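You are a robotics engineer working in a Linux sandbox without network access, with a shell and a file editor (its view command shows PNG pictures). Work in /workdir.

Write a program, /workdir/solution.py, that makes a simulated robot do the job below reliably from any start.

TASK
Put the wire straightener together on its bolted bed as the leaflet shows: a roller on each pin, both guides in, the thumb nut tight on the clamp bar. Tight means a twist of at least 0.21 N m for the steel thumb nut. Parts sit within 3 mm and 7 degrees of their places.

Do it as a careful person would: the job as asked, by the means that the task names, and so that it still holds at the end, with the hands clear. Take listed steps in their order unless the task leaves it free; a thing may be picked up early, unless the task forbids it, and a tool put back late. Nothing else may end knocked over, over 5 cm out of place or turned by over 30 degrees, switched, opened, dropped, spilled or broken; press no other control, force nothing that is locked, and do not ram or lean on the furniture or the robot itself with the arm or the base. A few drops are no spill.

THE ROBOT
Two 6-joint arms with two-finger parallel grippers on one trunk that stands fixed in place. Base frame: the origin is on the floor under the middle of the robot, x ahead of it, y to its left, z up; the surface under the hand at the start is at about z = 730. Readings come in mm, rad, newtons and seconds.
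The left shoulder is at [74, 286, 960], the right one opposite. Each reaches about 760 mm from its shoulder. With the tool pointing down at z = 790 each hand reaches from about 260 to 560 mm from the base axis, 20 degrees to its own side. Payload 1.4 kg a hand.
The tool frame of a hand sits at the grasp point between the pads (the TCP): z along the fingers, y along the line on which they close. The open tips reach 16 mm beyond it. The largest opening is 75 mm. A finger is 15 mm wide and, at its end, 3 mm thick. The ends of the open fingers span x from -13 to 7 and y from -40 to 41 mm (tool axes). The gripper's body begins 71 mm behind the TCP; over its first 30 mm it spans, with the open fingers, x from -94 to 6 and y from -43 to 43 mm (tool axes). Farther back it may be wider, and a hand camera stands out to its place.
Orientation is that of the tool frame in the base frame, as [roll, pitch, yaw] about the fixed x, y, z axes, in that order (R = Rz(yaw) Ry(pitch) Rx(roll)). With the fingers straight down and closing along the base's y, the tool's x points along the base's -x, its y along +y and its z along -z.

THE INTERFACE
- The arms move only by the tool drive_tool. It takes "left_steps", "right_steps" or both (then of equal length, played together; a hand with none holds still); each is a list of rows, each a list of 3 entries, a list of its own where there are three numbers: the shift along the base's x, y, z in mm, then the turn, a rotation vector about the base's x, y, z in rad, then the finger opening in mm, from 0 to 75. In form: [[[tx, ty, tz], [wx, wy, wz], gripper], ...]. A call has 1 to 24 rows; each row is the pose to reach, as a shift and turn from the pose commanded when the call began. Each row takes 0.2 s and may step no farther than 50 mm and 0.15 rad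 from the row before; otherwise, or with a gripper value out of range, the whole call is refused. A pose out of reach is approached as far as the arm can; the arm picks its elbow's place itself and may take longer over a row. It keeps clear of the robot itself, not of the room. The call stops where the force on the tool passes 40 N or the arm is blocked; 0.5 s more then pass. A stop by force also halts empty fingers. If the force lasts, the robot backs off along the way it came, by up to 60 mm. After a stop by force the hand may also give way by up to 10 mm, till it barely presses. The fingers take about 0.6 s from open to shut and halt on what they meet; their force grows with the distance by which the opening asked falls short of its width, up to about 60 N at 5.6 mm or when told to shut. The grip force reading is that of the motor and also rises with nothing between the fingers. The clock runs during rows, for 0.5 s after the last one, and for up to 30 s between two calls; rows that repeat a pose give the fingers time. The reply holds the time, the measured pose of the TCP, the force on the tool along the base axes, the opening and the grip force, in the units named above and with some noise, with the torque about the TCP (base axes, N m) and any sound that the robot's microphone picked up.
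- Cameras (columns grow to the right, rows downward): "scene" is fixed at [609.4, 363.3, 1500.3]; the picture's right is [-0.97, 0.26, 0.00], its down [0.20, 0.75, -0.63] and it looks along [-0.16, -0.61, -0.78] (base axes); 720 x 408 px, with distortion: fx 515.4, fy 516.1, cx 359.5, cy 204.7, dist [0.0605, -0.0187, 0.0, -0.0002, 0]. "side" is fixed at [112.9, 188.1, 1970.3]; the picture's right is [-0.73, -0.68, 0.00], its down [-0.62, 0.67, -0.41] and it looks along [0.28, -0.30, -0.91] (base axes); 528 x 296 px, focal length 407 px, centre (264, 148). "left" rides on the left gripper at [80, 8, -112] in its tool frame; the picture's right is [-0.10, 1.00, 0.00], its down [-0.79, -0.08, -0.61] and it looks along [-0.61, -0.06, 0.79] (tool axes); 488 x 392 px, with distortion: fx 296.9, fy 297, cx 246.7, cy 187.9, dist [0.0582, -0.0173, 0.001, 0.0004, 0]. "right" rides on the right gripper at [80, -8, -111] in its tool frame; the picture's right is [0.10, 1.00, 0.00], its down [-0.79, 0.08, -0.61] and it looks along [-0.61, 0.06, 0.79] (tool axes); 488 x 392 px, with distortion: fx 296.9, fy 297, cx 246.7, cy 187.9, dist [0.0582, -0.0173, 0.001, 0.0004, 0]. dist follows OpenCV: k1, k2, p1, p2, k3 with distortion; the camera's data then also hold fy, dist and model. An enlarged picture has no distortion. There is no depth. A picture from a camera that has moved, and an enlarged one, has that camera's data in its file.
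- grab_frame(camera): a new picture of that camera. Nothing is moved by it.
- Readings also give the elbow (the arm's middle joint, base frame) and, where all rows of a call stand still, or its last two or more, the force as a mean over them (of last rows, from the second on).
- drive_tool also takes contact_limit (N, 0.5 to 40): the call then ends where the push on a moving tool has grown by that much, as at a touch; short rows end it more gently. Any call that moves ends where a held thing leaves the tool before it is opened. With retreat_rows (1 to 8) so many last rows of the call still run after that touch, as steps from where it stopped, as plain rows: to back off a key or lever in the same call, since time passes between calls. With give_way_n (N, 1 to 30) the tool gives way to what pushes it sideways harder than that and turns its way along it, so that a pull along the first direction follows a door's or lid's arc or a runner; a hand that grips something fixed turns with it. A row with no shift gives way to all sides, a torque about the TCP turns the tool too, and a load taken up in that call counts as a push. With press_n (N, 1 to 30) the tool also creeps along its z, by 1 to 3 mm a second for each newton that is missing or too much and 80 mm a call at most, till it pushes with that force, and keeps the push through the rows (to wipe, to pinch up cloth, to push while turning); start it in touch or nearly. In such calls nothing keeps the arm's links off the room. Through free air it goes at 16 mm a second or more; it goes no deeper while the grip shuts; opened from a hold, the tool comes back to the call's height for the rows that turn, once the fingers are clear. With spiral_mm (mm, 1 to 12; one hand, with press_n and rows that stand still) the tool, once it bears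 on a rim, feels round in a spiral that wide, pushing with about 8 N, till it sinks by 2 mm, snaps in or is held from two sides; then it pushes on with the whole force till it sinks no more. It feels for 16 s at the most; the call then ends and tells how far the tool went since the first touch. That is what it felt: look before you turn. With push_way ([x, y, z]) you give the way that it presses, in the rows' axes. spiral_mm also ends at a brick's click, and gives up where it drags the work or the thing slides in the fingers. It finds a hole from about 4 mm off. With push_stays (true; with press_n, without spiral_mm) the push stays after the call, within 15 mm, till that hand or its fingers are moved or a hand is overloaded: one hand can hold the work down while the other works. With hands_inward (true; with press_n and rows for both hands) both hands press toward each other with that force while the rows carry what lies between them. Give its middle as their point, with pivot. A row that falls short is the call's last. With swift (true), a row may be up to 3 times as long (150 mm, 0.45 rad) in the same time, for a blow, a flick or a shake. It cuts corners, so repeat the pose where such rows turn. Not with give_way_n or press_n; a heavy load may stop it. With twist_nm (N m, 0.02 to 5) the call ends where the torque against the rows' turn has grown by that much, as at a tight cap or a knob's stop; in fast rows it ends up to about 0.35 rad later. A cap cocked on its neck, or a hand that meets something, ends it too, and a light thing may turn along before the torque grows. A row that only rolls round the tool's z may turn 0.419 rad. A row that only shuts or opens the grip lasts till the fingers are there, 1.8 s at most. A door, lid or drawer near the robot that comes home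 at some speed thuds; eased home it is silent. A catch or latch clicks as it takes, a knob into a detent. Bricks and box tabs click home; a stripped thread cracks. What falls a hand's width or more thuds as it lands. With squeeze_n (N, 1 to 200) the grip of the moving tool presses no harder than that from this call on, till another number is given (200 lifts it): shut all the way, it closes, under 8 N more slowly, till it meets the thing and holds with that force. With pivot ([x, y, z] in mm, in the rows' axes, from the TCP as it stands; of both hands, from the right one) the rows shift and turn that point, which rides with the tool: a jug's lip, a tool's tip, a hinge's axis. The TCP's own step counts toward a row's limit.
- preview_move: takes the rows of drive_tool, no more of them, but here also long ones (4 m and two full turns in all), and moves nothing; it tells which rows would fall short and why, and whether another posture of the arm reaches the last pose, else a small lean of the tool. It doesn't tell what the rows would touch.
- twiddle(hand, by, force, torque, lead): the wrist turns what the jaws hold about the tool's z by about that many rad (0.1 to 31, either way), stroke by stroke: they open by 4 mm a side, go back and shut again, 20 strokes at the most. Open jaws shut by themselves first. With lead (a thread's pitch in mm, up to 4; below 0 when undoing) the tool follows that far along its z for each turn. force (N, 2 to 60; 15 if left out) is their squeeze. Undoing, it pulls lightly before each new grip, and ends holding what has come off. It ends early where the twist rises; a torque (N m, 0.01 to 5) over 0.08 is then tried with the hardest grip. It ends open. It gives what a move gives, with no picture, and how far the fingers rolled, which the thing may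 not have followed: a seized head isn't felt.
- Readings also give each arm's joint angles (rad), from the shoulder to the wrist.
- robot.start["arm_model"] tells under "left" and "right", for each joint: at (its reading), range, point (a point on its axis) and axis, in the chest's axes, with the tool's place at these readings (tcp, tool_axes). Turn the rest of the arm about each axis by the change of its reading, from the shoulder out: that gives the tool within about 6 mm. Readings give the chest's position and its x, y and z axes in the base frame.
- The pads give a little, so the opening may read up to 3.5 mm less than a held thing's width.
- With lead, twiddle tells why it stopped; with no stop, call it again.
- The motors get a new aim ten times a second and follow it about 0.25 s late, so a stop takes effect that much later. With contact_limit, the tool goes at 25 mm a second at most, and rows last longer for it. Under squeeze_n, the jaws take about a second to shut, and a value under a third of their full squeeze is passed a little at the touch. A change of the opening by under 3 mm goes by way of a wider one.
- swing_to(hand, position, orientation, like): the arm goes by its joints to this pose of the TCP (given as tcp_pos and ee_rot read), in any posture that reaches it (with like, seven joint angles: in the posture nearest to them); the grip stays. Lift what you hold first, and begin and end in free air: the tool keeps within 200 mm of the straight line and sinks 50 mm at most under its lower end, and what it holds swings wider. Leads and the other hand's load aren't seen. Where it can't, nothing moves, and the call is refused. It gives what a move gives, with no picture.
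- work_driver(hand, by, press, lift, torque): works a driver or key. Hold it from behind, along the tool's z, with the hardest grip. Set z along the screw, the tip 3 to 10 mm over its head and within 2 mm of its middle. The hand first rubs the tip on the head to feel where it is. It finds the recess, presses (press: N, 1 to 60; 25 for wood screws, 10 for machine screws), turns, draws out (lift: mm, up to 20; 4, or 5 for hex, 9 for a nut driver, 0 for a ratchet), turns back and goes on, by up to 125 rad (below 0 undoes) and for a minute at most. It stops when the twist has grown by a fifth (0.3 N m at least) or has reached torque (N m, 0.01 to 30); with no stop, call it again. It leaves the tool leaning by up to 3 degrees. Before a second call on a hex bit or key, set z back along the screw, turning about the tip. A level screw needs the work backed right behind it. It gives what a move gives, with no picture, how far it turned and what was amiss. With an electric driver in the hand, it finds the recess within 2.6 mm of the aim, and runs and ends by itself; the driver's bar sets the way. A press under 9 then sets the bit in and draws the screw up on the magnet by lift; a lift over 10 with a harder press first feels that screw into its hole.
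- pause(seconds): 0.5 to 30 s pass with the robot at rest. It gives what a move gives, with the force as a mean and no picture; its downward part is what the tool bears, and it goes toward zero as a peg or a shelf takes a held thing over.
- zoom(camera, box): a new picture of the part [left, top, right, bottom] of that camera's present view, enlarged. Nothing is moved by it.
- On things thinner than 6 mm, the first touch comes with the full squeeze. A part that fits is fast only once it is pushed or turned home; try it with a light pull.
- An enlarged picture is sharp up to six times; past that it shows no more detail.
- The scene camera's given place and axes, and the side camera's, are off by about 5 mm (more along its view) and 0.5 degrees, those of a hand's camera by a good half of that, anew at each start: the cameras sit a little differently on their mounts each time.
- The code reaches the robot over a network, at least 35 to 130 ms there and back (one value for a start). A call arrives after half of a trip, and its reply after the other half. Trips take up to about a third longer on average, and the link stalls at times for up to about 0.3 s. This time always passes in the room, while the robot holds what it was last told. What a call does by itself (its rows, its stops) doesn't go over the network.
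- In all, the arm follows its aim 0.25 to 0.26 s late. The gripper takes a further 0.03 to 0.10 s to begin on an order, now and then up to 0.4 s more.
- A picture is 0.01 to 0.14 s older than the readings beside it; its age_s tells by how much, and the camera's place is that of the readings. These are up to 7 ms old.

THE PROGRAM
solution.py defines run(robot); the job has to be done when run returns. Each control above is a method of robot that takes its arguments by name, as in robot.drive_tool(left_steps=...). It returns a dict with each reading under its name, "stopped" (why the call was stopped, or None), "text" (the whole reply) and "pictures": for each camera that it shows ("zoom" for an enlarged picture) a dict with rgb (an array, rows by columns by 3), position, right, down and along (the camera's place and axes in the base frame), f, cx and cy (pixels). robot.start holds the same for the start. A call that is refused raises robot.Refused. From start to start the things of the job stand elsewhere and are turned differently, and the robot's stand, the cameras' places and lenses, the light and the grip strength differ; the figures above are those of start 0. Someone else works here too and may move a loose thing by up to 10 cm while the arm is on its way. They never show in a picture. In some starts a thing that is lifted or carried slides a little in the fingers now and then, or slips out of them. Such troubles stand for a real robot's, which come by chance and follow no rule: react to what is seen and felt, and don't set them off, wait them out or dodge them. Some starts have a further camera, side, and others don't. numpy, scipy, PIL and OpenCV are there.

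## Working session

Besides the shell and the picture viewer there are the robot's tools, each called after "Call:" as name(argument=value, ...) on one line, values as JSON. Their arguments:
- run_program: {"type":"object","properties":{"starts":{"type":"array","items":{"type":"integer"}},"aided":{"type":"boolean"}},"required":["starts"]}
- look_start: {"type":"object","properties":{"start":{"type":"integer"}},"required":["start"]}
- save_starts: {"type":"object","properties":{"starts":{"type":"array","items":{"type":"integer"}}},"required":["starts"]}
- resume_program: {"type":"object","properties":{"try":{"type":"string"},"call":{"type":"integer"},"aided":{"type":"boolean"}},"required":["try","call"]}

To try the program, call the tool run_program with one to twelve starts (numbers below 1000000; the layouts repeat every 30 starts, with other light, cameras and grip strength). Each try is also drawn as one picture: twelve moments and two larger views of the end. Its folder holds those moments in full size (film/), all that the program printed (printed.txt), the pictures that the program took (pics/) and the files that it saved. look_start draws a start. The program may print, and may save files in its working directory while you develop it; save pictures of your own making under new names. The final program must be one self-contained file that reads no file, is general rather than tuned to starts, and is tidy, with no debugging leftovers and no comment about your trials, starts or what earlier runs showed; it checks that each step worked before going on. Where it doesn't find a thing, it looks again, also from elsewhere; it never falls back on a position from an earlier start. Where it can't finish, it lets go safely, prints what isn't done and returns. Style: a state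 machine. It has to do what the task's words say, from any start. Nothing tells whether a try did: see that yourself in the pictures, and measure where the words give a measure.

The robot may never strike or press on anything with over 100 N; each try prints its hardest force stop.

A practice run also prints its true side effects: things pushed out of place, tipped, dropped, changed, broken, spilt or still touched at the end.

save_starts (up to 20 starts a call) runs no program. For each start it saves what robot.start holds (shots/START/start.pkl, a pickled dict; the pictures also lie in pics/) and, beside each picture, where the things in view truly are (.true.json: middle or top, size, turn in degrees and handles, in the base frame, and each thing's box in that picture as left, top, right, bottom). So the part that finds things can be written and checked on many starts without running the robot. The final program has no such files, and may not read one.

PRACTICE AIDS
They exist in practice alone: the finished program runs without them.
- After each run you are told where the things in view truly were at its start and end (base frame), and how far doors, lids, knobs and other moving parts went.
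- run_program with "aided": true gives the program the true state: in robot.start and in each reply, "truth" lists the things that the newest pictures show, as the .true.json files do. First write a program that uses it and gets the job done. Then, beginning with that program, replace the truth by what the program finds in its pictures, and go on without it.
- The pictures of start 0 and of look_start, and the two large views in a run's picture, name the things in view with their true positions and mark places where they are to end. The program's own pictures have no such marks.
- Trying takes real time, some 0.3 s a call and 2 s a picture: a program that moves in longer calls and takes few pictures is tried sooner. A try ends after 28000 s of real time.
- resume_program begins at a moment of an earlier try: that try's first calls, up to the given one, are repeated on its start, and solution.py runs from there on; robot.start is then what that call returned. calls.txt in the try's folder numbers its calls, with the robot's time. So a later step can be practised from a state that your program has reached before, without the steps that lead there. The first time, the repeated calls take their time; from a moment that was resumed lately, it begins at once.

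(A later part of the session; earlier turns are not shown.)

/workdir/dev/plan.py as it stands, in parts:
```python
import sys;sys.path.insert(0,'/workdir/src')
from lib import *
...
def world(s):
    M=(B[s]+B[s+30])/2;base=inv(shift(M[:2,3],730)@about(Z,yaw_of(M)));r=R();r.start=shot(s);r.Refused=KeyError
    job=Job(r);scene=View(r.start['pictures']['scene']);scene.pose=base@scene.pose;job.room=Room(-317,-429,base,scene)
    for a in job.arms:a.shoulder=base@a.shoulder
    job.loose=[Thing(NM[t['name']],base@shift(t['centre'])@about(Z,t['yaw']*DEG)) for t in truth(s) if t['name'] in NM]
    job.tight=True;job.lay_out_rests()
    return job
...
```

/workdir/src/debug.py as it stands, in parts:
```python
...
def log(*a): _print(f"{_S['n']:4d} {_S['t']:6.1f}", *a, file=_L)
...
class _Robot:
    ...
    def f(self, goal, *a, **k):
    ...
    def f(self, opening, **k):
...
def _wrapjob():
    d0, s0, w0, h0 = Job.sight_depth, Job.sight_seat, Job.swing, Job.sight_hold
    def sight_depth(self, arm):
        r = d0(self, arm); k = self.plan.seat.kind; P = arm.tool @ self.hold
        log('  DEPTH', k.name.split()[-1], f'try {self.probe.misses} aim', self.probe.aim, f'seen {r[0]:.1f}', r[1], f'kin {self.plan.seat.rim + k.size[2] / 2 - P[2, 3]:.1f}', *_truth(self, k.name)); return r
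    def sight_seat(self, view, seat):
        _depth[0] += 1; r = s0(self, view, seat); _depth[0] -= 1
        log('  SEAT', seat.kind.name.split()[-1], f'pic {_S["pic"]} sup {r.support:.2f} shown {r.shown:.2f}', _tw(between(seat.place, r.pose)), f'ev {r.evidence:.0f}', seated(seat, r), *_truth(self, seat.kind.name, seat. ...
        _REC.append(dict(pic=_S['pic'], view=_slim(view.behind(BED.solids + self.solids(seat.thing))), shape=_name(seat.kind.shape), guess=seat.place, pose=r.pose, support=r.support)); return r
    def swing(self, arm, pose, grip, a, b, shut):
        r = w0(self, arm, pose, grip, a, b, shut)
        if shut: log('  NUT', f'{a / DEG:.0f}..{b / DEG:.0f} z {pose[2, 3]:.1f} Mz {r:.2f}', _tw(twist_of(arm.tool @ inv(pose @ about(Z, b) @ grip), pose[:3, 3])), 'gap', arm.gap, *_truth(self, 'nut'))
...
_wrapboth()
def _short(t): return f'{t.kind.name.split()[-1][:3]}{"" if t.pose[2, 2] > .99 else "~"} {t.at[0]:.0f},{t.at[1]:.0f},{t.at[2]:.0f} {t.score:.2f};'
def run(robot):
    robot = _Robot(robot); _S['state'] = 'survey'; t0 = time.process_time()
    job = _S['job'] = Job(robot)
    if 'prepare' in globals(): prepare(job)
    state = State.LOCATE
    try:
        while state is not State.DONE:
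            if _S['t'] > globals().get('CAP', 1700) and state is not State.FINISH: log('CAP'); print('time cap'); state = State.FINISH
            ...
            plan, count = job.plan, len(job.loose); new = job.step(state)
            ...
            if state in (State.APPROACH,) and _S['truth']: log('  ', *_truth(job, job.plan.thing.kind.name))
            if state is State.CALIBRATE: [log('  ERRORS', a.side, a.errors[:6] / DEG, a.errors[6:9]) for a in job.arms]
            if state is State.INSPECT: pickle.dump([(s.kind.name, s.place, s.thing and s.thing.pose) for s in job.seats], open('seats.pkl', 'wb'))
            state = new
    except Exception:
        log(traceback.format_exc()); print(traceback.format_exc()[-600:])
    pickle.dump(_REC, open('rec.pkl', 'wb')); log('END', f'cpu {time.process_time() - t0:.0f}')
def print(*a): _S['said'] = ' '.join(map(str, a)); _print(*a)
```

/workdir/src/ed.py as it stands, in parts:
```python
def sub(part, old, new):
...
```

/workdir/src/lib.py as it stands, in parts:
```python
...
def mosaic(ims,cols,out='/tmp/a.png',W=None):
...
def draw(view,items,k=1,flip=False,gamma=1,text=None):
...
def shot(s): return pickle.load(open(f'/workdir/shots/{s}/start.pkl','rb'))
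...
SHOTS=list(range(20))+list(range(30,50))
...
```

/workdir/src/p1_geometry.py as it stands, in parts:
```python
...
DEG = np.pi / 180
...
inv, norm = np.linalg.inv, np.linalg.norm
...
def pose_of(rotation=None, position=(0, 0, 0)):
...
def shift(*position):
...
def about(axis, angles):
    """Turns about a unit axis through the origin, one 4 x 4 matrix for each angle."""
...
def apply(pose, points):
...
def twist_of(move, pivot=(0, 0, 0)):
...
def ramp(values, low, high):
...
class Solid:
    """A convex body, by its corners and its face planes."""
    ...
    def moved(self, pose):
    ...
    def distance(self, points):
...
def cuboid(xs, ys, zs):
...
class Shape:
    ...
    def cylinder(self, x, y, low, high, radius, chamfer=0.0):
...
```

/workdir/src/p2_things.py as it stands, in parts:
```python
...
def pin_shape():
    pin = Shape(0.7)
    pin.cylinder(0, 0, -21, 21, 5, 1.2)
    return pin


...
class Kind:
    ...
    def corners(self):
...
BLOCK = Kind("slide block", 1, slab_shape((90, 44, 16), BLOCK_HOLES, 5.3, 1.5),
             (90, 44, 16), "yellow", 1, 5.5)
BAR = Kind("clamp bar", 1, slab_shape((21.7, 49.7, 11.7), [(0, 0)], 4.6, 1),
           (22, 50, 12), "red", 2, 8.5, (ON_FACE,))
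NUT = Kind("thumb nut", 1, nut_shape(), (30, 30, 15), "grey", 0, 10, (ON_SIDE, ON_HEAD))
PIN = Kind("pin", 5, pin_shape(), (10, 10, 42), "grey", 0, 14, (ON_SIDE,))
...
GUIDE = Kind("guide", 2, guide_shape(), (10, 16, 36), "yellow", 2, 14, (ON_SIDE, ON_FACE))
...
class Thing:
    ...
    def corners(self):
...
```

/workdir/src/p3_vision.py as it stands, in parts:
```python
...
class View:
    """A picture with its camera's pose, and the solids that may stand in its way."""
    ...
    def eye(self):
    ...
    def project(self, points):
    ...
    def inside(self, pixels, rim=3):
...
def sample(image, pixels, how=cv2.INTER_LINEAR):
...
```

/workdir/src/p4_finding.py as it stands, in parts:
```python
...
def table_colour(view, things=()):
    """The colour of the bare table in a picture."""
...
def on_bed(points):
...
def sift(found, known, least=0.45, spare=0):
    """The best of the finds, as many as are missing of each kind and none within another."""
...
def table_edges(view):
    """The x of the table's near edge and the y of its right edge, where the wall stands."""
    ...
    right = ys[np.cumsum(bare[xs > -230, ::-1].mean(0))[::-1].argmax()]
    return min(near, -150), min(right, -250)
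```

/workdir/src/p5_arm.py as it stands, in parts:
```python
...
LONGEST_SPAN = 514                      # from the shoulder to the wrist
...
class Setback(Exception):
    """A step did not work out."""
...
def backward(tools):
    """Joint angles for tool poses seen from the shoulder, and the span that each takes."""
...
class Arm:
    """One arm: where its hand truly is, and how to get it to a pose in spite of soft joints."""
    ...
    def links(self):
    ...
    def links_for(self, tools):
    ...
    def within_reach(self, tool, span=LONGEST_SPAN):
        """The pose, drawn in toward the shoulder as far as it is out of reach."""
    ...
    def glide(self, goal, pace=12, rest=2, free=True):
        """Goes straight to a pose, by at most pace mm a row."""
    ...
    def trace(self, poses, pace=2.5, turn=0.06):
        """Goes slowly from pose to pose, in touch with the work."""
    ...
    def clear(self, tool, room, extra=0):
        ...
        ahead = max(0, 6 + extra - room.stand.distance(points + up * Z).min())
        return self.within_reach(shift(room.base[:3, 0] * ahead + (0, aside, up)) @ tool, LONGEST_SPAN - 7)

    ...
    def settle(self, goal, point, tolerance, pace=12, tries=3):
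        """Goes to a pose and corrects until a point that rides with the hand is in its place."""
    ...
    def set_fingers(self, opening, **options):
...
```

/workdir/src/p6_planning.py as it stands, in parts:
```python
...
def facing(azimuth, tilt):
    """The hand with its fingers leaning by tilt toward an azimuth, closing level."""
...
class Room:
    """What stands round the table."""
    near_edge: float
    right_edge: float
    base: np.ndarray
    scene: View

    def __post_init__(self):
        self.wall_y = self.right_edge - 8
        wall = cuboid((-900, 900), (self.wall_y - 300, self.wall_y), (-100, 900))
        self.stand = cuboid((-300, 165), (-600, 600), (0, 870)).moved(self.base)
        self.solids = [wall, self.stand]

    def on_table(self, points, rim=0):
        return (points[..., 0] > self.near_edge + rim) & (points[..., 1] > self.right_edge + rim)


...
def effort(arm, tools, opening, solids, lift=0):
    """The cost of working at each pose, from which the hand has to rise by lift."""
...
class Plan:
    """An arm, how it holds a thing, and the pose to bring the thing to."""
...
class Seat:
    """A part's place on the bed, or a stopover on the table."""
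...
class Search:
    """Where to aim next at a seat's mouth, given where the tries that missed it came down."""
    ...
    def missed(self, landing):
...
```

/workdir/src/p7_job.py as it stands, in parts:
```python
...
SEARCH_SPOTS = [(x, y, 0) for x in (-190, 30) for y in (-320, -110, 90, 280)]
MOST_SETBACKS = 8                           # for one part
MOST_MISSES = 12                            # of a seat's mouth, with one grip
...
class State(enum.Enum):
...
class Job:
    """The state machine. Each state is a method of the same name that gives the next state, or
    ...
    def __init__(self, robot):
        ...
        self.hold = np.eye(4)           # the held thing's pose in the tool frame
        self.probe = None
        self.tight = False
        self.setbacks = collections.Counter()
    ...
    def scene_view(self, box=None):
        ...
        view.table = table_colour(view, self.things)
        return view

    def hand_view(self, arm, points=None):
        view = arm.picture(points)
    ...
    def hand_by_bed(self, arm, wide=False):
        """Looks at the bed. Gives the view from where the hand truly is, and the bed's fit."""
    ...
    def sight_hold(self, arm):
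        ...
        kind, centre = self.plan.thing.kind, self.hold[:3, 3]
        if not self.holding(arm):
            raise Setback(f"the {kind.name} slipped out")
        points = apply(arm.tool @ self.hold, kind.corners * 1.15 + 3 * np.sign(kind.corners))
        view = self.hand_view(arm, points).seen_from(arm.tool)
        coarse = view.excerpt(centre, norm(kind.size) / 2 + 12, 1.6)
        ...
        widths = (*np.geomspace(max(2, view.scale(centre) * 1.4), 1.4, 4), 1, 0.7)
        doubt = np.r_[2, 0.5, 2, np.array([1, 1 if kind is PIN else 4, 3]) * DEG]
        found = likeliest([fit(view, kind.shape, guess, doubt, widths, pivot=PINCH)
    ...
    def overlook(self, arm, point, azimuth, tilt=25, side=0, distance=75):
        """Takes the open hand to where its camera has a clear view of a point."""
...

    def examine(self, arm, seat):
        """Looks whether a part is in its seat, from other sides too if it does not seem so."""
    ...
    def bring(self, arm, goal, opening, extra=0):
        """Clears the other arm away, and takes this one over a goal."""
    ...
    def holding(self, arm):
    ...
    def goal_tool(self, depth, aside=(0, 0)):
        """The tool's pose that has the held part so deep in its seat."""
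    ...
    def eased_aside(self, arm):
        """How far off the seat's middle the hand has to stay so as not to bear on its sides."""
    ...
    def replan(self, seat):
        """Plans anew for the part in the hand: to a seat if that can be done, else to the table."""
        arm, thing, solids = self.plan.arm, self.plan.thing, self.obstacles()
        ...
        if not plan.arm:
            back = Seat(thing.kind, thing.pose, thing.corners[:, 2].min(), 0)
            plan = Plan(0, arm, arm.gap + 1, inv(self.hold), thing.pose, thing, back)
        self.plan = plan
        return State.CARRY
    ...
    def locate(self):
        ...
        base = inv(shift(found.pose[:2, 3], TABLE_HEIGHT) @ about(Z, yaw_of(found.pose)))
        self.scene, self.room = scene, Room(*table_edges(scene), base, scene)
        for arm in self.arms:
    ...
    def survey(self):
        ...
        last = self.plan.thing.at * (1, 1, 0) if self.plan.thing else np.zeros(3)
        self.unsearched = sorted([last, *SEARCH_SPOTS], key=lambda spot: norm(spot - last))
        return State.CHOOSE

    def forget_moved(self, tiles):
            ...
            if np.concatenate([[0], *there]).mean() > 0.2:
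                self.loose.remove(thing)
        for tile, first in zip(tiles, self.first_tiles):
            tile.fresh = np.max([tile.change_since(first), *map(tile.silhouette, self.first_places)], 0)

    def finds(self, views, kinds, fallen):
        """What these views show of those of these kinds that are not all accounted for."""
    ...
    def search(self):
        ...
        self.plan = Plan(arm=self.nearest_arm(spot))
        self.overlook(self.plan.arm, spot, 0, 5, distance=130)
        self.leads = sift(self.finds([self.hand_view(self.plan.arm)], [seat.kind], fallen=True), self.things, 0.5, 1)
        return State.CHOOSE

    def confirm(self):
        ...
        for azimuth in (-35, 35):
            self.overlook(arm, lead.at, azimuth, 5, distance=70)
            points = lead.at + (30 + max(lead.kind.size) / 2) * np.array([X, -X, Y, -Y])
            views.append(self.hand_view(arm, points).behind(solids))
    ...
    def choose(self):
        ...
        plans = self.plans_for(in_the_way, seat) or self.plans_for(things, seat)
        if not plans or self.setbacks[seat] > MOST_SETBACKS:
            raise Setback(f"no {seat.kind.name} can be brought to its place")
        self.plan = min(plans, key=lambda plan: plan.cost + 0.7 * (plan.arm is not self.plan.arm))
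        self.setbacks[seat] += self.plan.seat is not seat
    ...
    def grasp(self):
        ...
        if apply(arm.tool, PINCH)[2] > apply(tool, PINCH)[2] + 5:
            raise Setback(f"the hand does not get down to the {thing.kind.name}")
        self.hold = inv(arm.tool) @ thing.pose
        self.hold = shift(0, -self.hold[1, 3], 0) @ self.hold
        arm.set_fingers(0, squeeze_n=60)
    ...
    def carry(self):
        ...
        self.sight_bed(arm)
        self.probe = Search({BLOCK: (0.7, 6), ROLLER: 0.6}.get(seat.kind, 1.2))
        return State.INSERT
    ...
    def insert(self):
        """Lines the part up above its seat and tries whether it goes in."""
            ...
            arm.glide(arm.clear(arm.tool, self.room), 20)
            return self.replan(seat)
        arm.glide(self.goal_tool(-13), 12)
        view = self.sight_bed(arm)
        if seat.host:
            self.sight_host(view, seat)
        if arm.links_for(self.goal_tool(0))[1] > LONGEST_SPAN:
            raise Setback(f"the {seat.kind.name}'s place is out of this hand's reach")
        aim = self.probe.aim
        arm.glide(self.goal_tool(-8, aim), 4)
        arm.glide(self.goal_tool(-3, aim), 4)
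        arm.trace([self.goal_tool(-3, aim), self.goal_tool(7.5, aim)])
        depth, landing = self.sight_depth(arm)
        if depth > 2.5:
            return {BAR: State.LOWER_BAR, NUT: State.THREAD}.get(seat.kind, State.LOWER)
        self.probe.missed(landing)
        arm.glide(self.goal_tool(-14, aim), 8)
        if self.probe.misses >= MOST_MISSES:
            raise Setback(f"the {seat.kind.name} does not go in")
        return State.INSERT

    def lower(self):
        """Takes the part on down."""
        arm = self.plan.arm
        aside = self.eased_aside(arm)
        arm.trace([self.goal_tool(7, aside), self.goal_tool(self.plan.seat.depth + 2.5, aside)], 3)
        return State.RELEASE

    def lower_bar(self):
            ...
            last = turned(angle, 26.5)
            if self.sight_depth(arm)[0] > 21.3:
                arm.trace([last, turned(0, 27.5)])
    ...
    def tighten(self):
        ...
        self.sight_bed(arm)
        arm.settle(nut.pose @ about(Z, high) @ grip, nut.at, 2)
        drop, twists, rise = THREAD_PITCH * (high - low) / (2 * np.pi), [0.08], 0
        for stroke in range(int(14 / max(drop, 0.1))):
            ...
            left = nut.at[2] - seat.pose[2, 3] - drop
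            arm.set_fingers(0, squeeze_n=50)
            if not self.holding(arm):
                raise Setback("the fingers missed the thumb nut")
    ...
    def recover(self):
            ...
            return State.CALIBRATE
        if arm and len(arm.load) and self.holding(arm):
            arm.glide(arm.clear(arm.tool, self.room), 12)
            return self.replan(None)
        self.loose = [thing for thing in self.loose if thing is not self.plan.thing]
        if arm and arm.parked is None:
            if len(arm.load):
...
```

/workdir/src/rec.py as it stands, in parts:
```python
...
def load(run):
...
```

```bash
cd /workdir && cp -r src old/src_027 && cat src/ed.py && cat > /tmp/e1.py <<'E'
import sys;sys.path.insert(0,'/workdir/src')
from ed import sub
sub('p2','pin.cylinder(0, 0, -21, 21, 5, 1.2)','pin.cylinder(0, 0, -21, 21, 4.95, 1.2)')

# ---- the leaflet as an obstacle
sub('p4','''    return min(near, -150), min(right, -250)''','''    return min(near, -150), min(right, -250)


def leaflet_foot(view):
    """Two points of the line on which the leaflet stands, by where its bright paper begins."""
    ys, xs = (-260, 60), np.arange(100, 240, 5)
    light = np.log((view.rgb + 6.0) / (view.table + 6.0)).mean(2).astype("f4")

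    def contrast(ends):
        line = np.linspace(*np.c_[ends, ys, (0, 0)], 40)
        pixels = view.project(line + np.array([-14, -9, -4, 3, 7, 11])[:, None, None] * X)
        before, beyond = sample(ramp(light, 0.15, 0.45), pixels).reshape(2, -1)
        return (beyond - 2 * before) @ view.inside(pixels[3:]).ravel()

    best = max(itertools.product(xs, xs), key=contrast)
    return np.c_[best if contrast(best) > 20 else (150, 150), ys]''')
sub('p6','''    right_edge: float
    base: np.ndarray
    scene: View
''','''    right_edge: float
    leaflet_foot: np.ndarray
    base: np.ndarray
    scene: View
''')
sub('p6','''        self.stand = cuboid((-300, 165), (-600, 600), (0, 870)).moved(self.base)
        self.solids = [wall, self.stand]
''','''        self.stand = cuboid((-300, 176), (-600, 600), (0, 880)).moved(self.base)
        start, end = self.leaflet_foot
        foot = [start + share * (end - start) for share in (-0.5, 1.4)]
        self.leaflet = Solid([(x + back, y, z) for x, y in foot
                              for back, z in ((-4, 0), (135, 275), (400, 275), (400, 0))])
        self.solids = [wall, self.stand, self.leaflet]
''')
sub('p6','''        return (points[..., 0] > self.near_edge + rim) & (points[..., 1] > self.right_edge + rim)''',
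'''        return ((points[..., 0] > self.near_edge + rim) & (points[..., 1] > self.right_edge + rim)
                & (self.leaflet.distance(points * (1, 1, 0) + Z) > 0))''')
sub('p7','Room(*table_edges(scene), base, scene)','Room(*table_edges(scene), leaflet_foot(scene), base, scene)')
sub('p5','''        return self.within_reach(shift(room.base[:3, 0] * ahead + (0, aside, up)) @ tool, LONGEST_SPAN - 7)''',
'''        back = max(0, 14 + extra - room.leaflet.distance(points + up * Z).min()) * 1.15
        return self.within_reach(shift(room.base[:3, 0] * ahead + (-back, aside, up)) @ tool, LONGEST_SPAN - 7)''')

# ---- insertion
sub('p7','''        self.probe = None
''','''        self.taken_with = np.eye(4)     # the tool's pose when it took that thing
        self.probe = None
        self.touch = None               # the tool's pose when the held part last stood on a rim
        self.farness = collections.Counter()    # how much too far off each hand sees each kind
''')
sub('p7','''doubt = np.r_[2, 0.5, 2, np.array([1, 1 if kind is PIN else 4, 3]) * DEG]''',
'''doubt = np.r_[2, 0.5, 2, np.array([1, 1 if kind is PIN else 1.8, 3]) * DEG]''')
sub('p7','''    def sight_depth(self, arm):
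        """How deep the held part is in its seat, and how far its lower end is off the middle.
        The readings can't tell that, as the hand bends under load."""
        view, found = self.hand_by_bed(arm)
        bend = 0 if found.support > 0.5 else 2.5
        seat, pose = self.plan.seat, shift(0, 0, bend) @ view.pose @ inv(arm.mount) @ self.hold
        end = apply(pose, (0, 0, -seat.kind.size[2] / 2 * np.sign(pose[2, 2])))
        return seat.rim - end[2], (end - seat.mouth)[:2]
''','''    def lower_end(self, tool):
        """Where the held part's lower end is with the tool at a pose."""
        pose = tool @ self.hold
        return apply(pose, (0, 0, -self.plan.thing.kind.size[2] / 2 * np.sign(pose[2, 2])))

    def sight_depth(self, arm):
        """How deep the held part is in its seat. The readings can't tell, as the hand bends under load."""
        view, found = self.hand_by_bed(arm)
        bend = 0 if found.support > 0.5 else 2.5
        self.touch = shift(0, 0, bend) @ view.pose @ inv(arm.mount)
        return self.plan.seat.rim - self.lower_end(self.touch)[2]

    def draw_hold_nearer(self, arm, distance):
        """Moves the held part's believed place along the line on which the camera sees its end."""
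        sight = arm.mount[:3, 3] - apply(inv(arm.tool), self.lower_end(arm.tool))
        self.hold = shift(sight / norm(sight) * distance) @ self.hold

    def learn_from_miss(self, arm):
        """Notes where the part came down. A picture tells poorly how far off a slim part is;
        that it stood on the rim tells it well."""
        seat, end = self.plan.seat, self.lower_end(self.touch)
        if seat.kind in (PIN, GUIDE) and abs(seat.rim - end[2]) < 5:
            sight = apply(self.touch, arm.mount[:3, 3]) - end
            nearer = np.clip((seat.rim - end[2]) * norm(sight) / max(sight[2], 40), -5, 5)
            self.draw_hold_nearer(arm, nearer)
            self.farness[arm, seat.kind] += 0.6 * nearer * (self.probe.misses == 0)
        self.probe.missed((self.lower_end(self.touch) - seat.mouth)[:2])
''')
sub('p7','''        self.probe = Search({BLOCK''','''        self.touch = None
        self.probe = Search({BLOCK''')
sub('p7','''            return self.replan(seat)
        arm.glide(self.goal_tool(-13), 12)
''','''            return self.replan(seat)
        if self.touch is None:
            self.draw_hold_nearer(arm, self.farness[arm, seat.kind])
        else:
            self.learn_from_miss(arm)
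        if self.probe.misses >= MOST_MISSES:
            raise Setback(f"the {seat.kind.name} does not go in")
        arm.glide(self.goal_tool(-13), 12)
''')
sub('p7','''        depth, landing = self.sight_depth(arm)
        if depth > 2.5:
            return {BAR: State.LOWER_BAR, NUT: State.THREAD}.get(seat.kind, State.LOWER)
        self.probe.missed(landing)
        arm.glide(self.goal_tool(-14, aim), 8)
        if self.probe.misses >= MOST_MISSES:
            raise Setback(f"the {seat.kind.name} does not go in")
        return State.INSERT

    def lower(self):
        """Takes the part on down."""
        arm = self.plan.arm
        aside = self.eased_aside(arm)
        arm.trace([self.goal_tool(7, aside), self.goal_tool(self.plan.seat.depth + 2.5, aside)], 3)
        return State.RELEASE
''','''        depth, needed = self.sight_depth(arm), 2.5
        if 2 < depth < 4.8 and seat.kind is not NUT:
            arm.trace([self.goal_tool(7.5, aim), self.goal_tool(11.5, aim)])
            depth, needed = self.sight_depth(arm), depth + 1.5
        if depth > needed:
            return {BAR: State.LOWER_BAR, NUT: State.THREAD}.get(seat.kind, State.LOWER)
        arm.glide(self.goal_tool(-14, aim), 8)
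        return State.INSERT

    def lower(self):
        """Takes the part on down, and sees that it has gone along."""
        arm, seat = self.plan.arm, self.plan.seat
        aside = self.eased_aside(arm)
        arm.trace([self.goal_tool(7, aside), self.goal_tool(seat.depth + 2.5, aside)], 3)
        if self.sight_depth(arm) > seat.depth / 2 + 1:
            return State.RELEASE
        arm.glide(self.goal_tool(-14, aside), 4)
        return State.INSERT
''')
sub('p7','if self.sight_depth(arm)[0] > 21.3:','if self.sight_depth(arm) > 21.3:')

# ---- putting a part back
sub('p7','''            back = Seat(thing.kind, thing.pose, thing.corners[:, 2].min(), 0)
            plan = Plan(0, arm, arm.gap + 1, inv(self.hold), thing.pose, thing, back)
''','''            pose = pose_of((self.taken_with @ self.hold)[:3, :3], thing.at)
            back = Seat(thing.kind, pose, thing.corners[:, 2].min(), 0)
            plan = Plan(0, arm, arm.gap + 1, inv(self.hold), pose, thing, back)
''')
sub('p7','''        """Plans anew for the part in the hand: to a seat if that can be done, else to the table."""''',
'''        """Plans anew for the part in the hand: to a seat, else to a stopover, else back where it was."""''')
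sub('p7','''        self.hold = inv(arm.tool) @ thing.pose
''','''        self.taken_with, self.hold = arm.tool, inv(arm.tool) @ thing.pose
''')
sub('p7','''        if not self.holding(arm):
            raise Setback(f"the fingers missed the {thing.kind.name}")
        self.loose.remove(thing)
''','''        self.loose.remove(thing)
        if not self.holding(arm):
            raise Setback(f"the fingers missed the {thing.kind.name}")
''')
sub('p7','''                return view
            raise Setback(f"the {kind.name} is not where it was")''','''                return view
            self.loose.remove(thing)
            raise Setback(f"the {kind.name} is not where it was")''')
sub('p7','''        self.loose = [thing for thing in self.loose if thing is not self.plan.thing]
        if arm and''','''        if arm and''')
sub('p7','''            raise Setback(f"the hand does not get down to the {thing.kind.name}")''','''            self.loose.remove(thing)
            raise Setback(f"the hand does not get down to the {thing.kind.name}")''')

# ---- looking at leads
sub('p7','''    def examine(self, arm, seat):''','''    def look_down(self, arm, point, azimuth, distance):
        """Takes the open hand to a steep view of a point: from farther back or from another side
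        where it has to. Tells whether there is such a view."""
        outward = np.arctan2(*(point - arm.shoulder[:3, 3])[1::-1])
        back, turn = np.array(list(itertools.product(range(9), (0, -15, 15, -40, 40)))).T
        tools = shift(point) @ facing(outward + (azimuth + turn) * DEG, np.minimum(5 + 6 * back, 35) * DEG)
        tools[:, :3, 3] += tools[:, :3, 0] * 30 - tools[:, :3, 2] * (distance + 25 * back[:, None])
        costs = effort(arm, tools, 75, self.room.solids) + back + abs(turn) / 12
        if np.isfinite(costs.min()):
            self.bring(arm, tools[costs.argmin()], 75.0, 15)
        return np.isfinite(costs.min())

    def examine(self, arm, seat):''')
sub('p7','''        self.overlook(self.plan.arm, spot, 0, 5, distance=130)
        self.leads = sift(self.finds([self.hand_view(self.plan.arm)], [seat.kind], fallen=True), self.things, 0.5, 1)
''','''        if self.look_down(self.plan.arm, spot, 0, 130):
            found = self.finds([self.hand_view(self.plan.arm)], [seat.kind], fallen=True)
            self.leads = sift(found, self.things, 0.5, 1)
''')
sub('p7','''            self.overlook(arm, lead.at, azimuth, 5, distance=70)
''','''            if not self.look_down(arm, lead.at, azimuth, 70):
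                return State.CHOOSE
''')
sub('p7','''        self.unsearched = sorted([last, *SEARCH_SPOTS], key=lambda spot: norm(spot - last))
''','''        self.unsearched = sorted([last, *SEARCH_SPOTS], key=lambda spot: norm(spot - last))
        self.leads.sort(key=lambda lead: norm(lead.at - last) / 1000 + 0.1 * on_bed(lead.at) - lead.score)
''')
sub('p7','''        if not plans or self.setbacks[seat] > MOST_SETBACKS:
            raise''','''        if not plans or self.setbacks[seat] > MOST_SETBACKS:
            self.loose = [thing for thing in self.loose if thing not in things]
            raise''')

# ---- the nut: line up again before a grip
sub('p7','''            arm.set_fingers(0, squeeze_n=50)
''','''            ready = nut.pose @ about(Z, high) @ grip
            if norm(twist_of(arm.tool @ inv(ready), nut.at)[:3]) > 3.2:
                arm.settle(ready, nut.at, 2)
            arm.set_fingers(0, squeeze_n=50)
''')
sub('p7','''        arm.settle(nut.pose @ about(Z, high) @ grip, nut.at, 2)
        drop,''','''        arm.settle(nut.pose @ about(Z, high) @ grip, nut.at, 2)
        drop,''')
E
python3 /tmp/e1.py && python3 - <<'E'
import re
p='/workdir/src/debug.py';s=open(p).read()
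s=s.replace("""f'seen {r[0]:.1f}', r[1], f'kin""","""f'seen {r:.1f}', (self.lower_end(self.touch) - self.plan.seat.mouth)[:2], f'kin""")
s=s.replace("def _short(t)","""_MOVES = []
def _wrapjoints():
    f0, s0, l0 = Arm.follow, Arm.send, Job.learn_from_miss
    def send(self, aims, **k):
        _S['aims'] = backward(np.array(aims))[0]; return s0(self, aims, **k)
    def follow(self, tools, rest=2, free=True):
        a = dict(n=_S['n'], side=self.side, start=self.joints.copy(), links=self.links.copy(), targets=self.links_for(np.array(tools))[0], sag=self.sag.copy(), rest=rest, free=free, load=len(self.load) > 0, state=_S['state'])
        f0(self, tools, rest, free); _MOVES.append(a | dict(aims=_S['aims'], end=self.joints.copy(), end_links=self.links.copy(), force=self.reply[self.side + '_wrist_force']))
    def learn_from_miss(self, arm):
        a = self.lower_end(self.touch) - self.plan.seat.mouth; l0(self, arm)
        log('  TOUCH', a, '->', self.lower_end(self.touch) - self.plan.seat.mouth, f'farness {self.farness[arm, self.plan.seat.kind]:.1f}')
    Arm.follow, Arm.send, Job.learn_from_miss = follow, send, learn_from_miss
_wrapjoints()
def _short(t)""")
s=s.replace("pickle.dump(_REC, open('rec.pkl', 'wb'));","pickle.dump(_REC, open('rec.pkl', 'wb')); pickle.dump(_MOVES, open('moves.pkl', 'wb'));")
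s=s.replace("            if state is State.CALIBRATE:","            if state is State.LOCATE and job.room: log('  ROOM', job.room.near_edge, job.room.right_edge, job.room.leaflet_foot.ravel())\n            if state is State.CALIBRATE:")
open(p,'w').write(s)
p='/workdir/dev/plan.py';s=open(p).read()
s=s.replace("job.room=Room(-317,-429,base,scene)","scene.table=table_colour(scene);job.room=Room(-317,-429,leaflet_foot(scene),base,scene)")
open(p,'w').write(s)
E
cat > dev/leaf.py <<'E'
import sys;sys.path.insert(0,'/workdir/src')
from lib import *
B=pickle.load(open('/workdir/dev/beds.pkl','rb'))
ims=[]
for s in SHOTS:
    v=View(shot(s)['pictures']['scene']);v.pose=inv(B[s])@v.pose;v.table=table_colour(v);t=time.time();f=leaflet_foot(v)
    r=Room(-317,-429,f,np.eye(4),v);im=draw(v,[],1,text=s);c=r.leaflet.corners[[0,1,5,4]]
    cv2.polylines(im,[v.project(c).astype(int)],True,(0,0,255),2)
    print(s,f[:,0],end='; ')
    if s<20:ims.append(im)
print(time.time()-t);mosaic(ims,4,W=400)
E
python3 dev/leaf.py
```

```text
def sub(part, old, new):
    import glob
    path = glob.glob(f'/workdir/src/{part}*.py')[0]
    s = open(path).read(); assert s.count(old) == 1, (path, old[:60], s.count(old)); open(path, 'w').write(s.replace(old, new))
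0 [165 185]; 1 [195 165]; 2 [110 185]; 3 [120 160]; 4 [160 210]; 5 [135 100]; 6 [190 165]; 7 [115 125]; 8 [235 180]; 9 [150 150]; 10 [235 175]; 11 [145 200]; 12 [140 205]; 13 [135 175]; 14 [200 165]; 15 [150 125]; 16 [150 180]; 17 [225 200]; 18 [150 150]; 19 [150 150]; 30 [165 185]; 31 [205 170]; 32 [110 190]; 33 [120 165]; 34 [155 205]; 35 [135 105]; 36 [190 160]; 37 [115 125]; 38 [235 180]; 39 [150 150]; 40 [235 170]; 41 [140 200]; 42 [145 200]; 43 [140 180]; 44 [200 160]; 45 [150 120]; 46 [160 180]; 47 [150 150]; 48 [205 220]; 49 [155 220]; 0.13478946685791016
```

View /tmp/a.png

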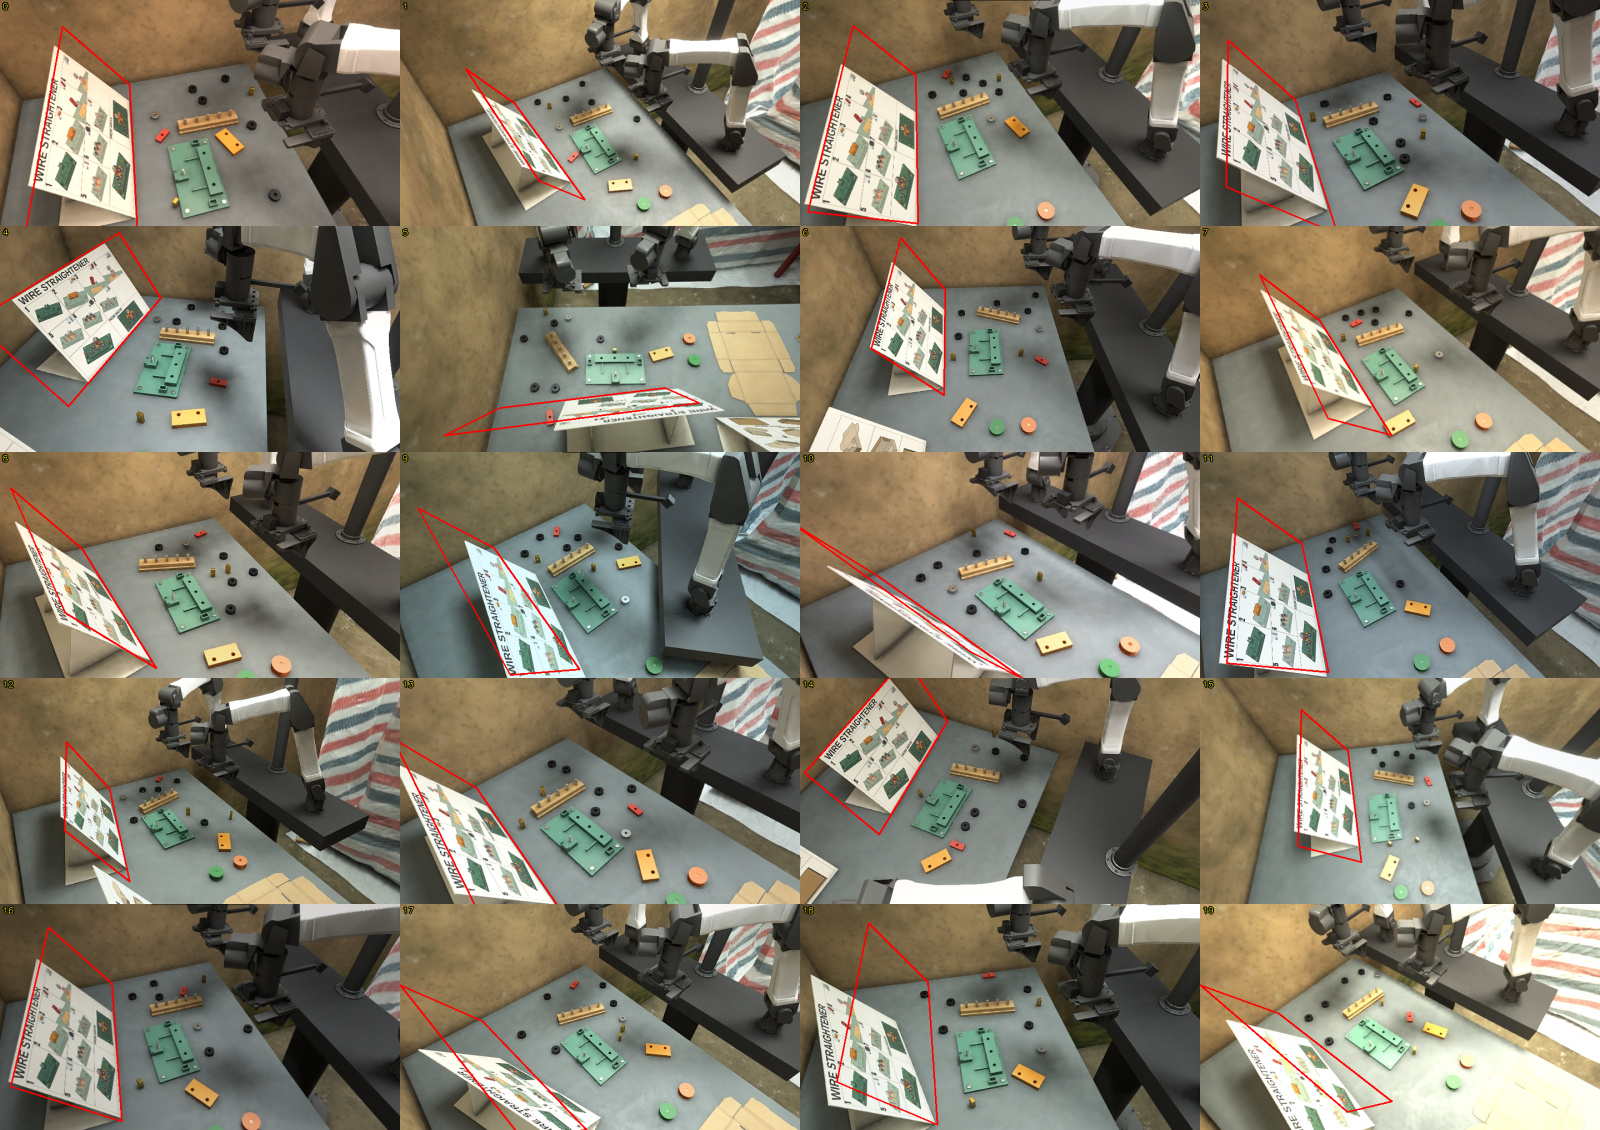

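```bash
cd /workdir; ls; wc -l src/p*.py; cat build.sh; ls runs | tail -8
```

```text
build.sh
dev
old
pics
runs
shots
solution.py
src
start0
   202 src/p1_geometry.py
   178 src/p2_things.py
   228 src/p3_vision.py
   308 src/p4_finding.py
   280 src/p5_arm.py
   318 src/p6_planning.py
   845 src/p7_job.py
  2359 total
#!/bin/bash
cd /workdir/src; cat p[0-9]*.py "$@" > ../solution.py; cd /tmp; python3 -c "
import runpy; g=runpy.run_path('/workdir/solution.py'); 'log' in g and g['log']('ok')"; wc -l /workdir/solution.py
025_start0
025_start11
025_start17
026_start0
026_start17
027_start3
027_start6
027_start9
```

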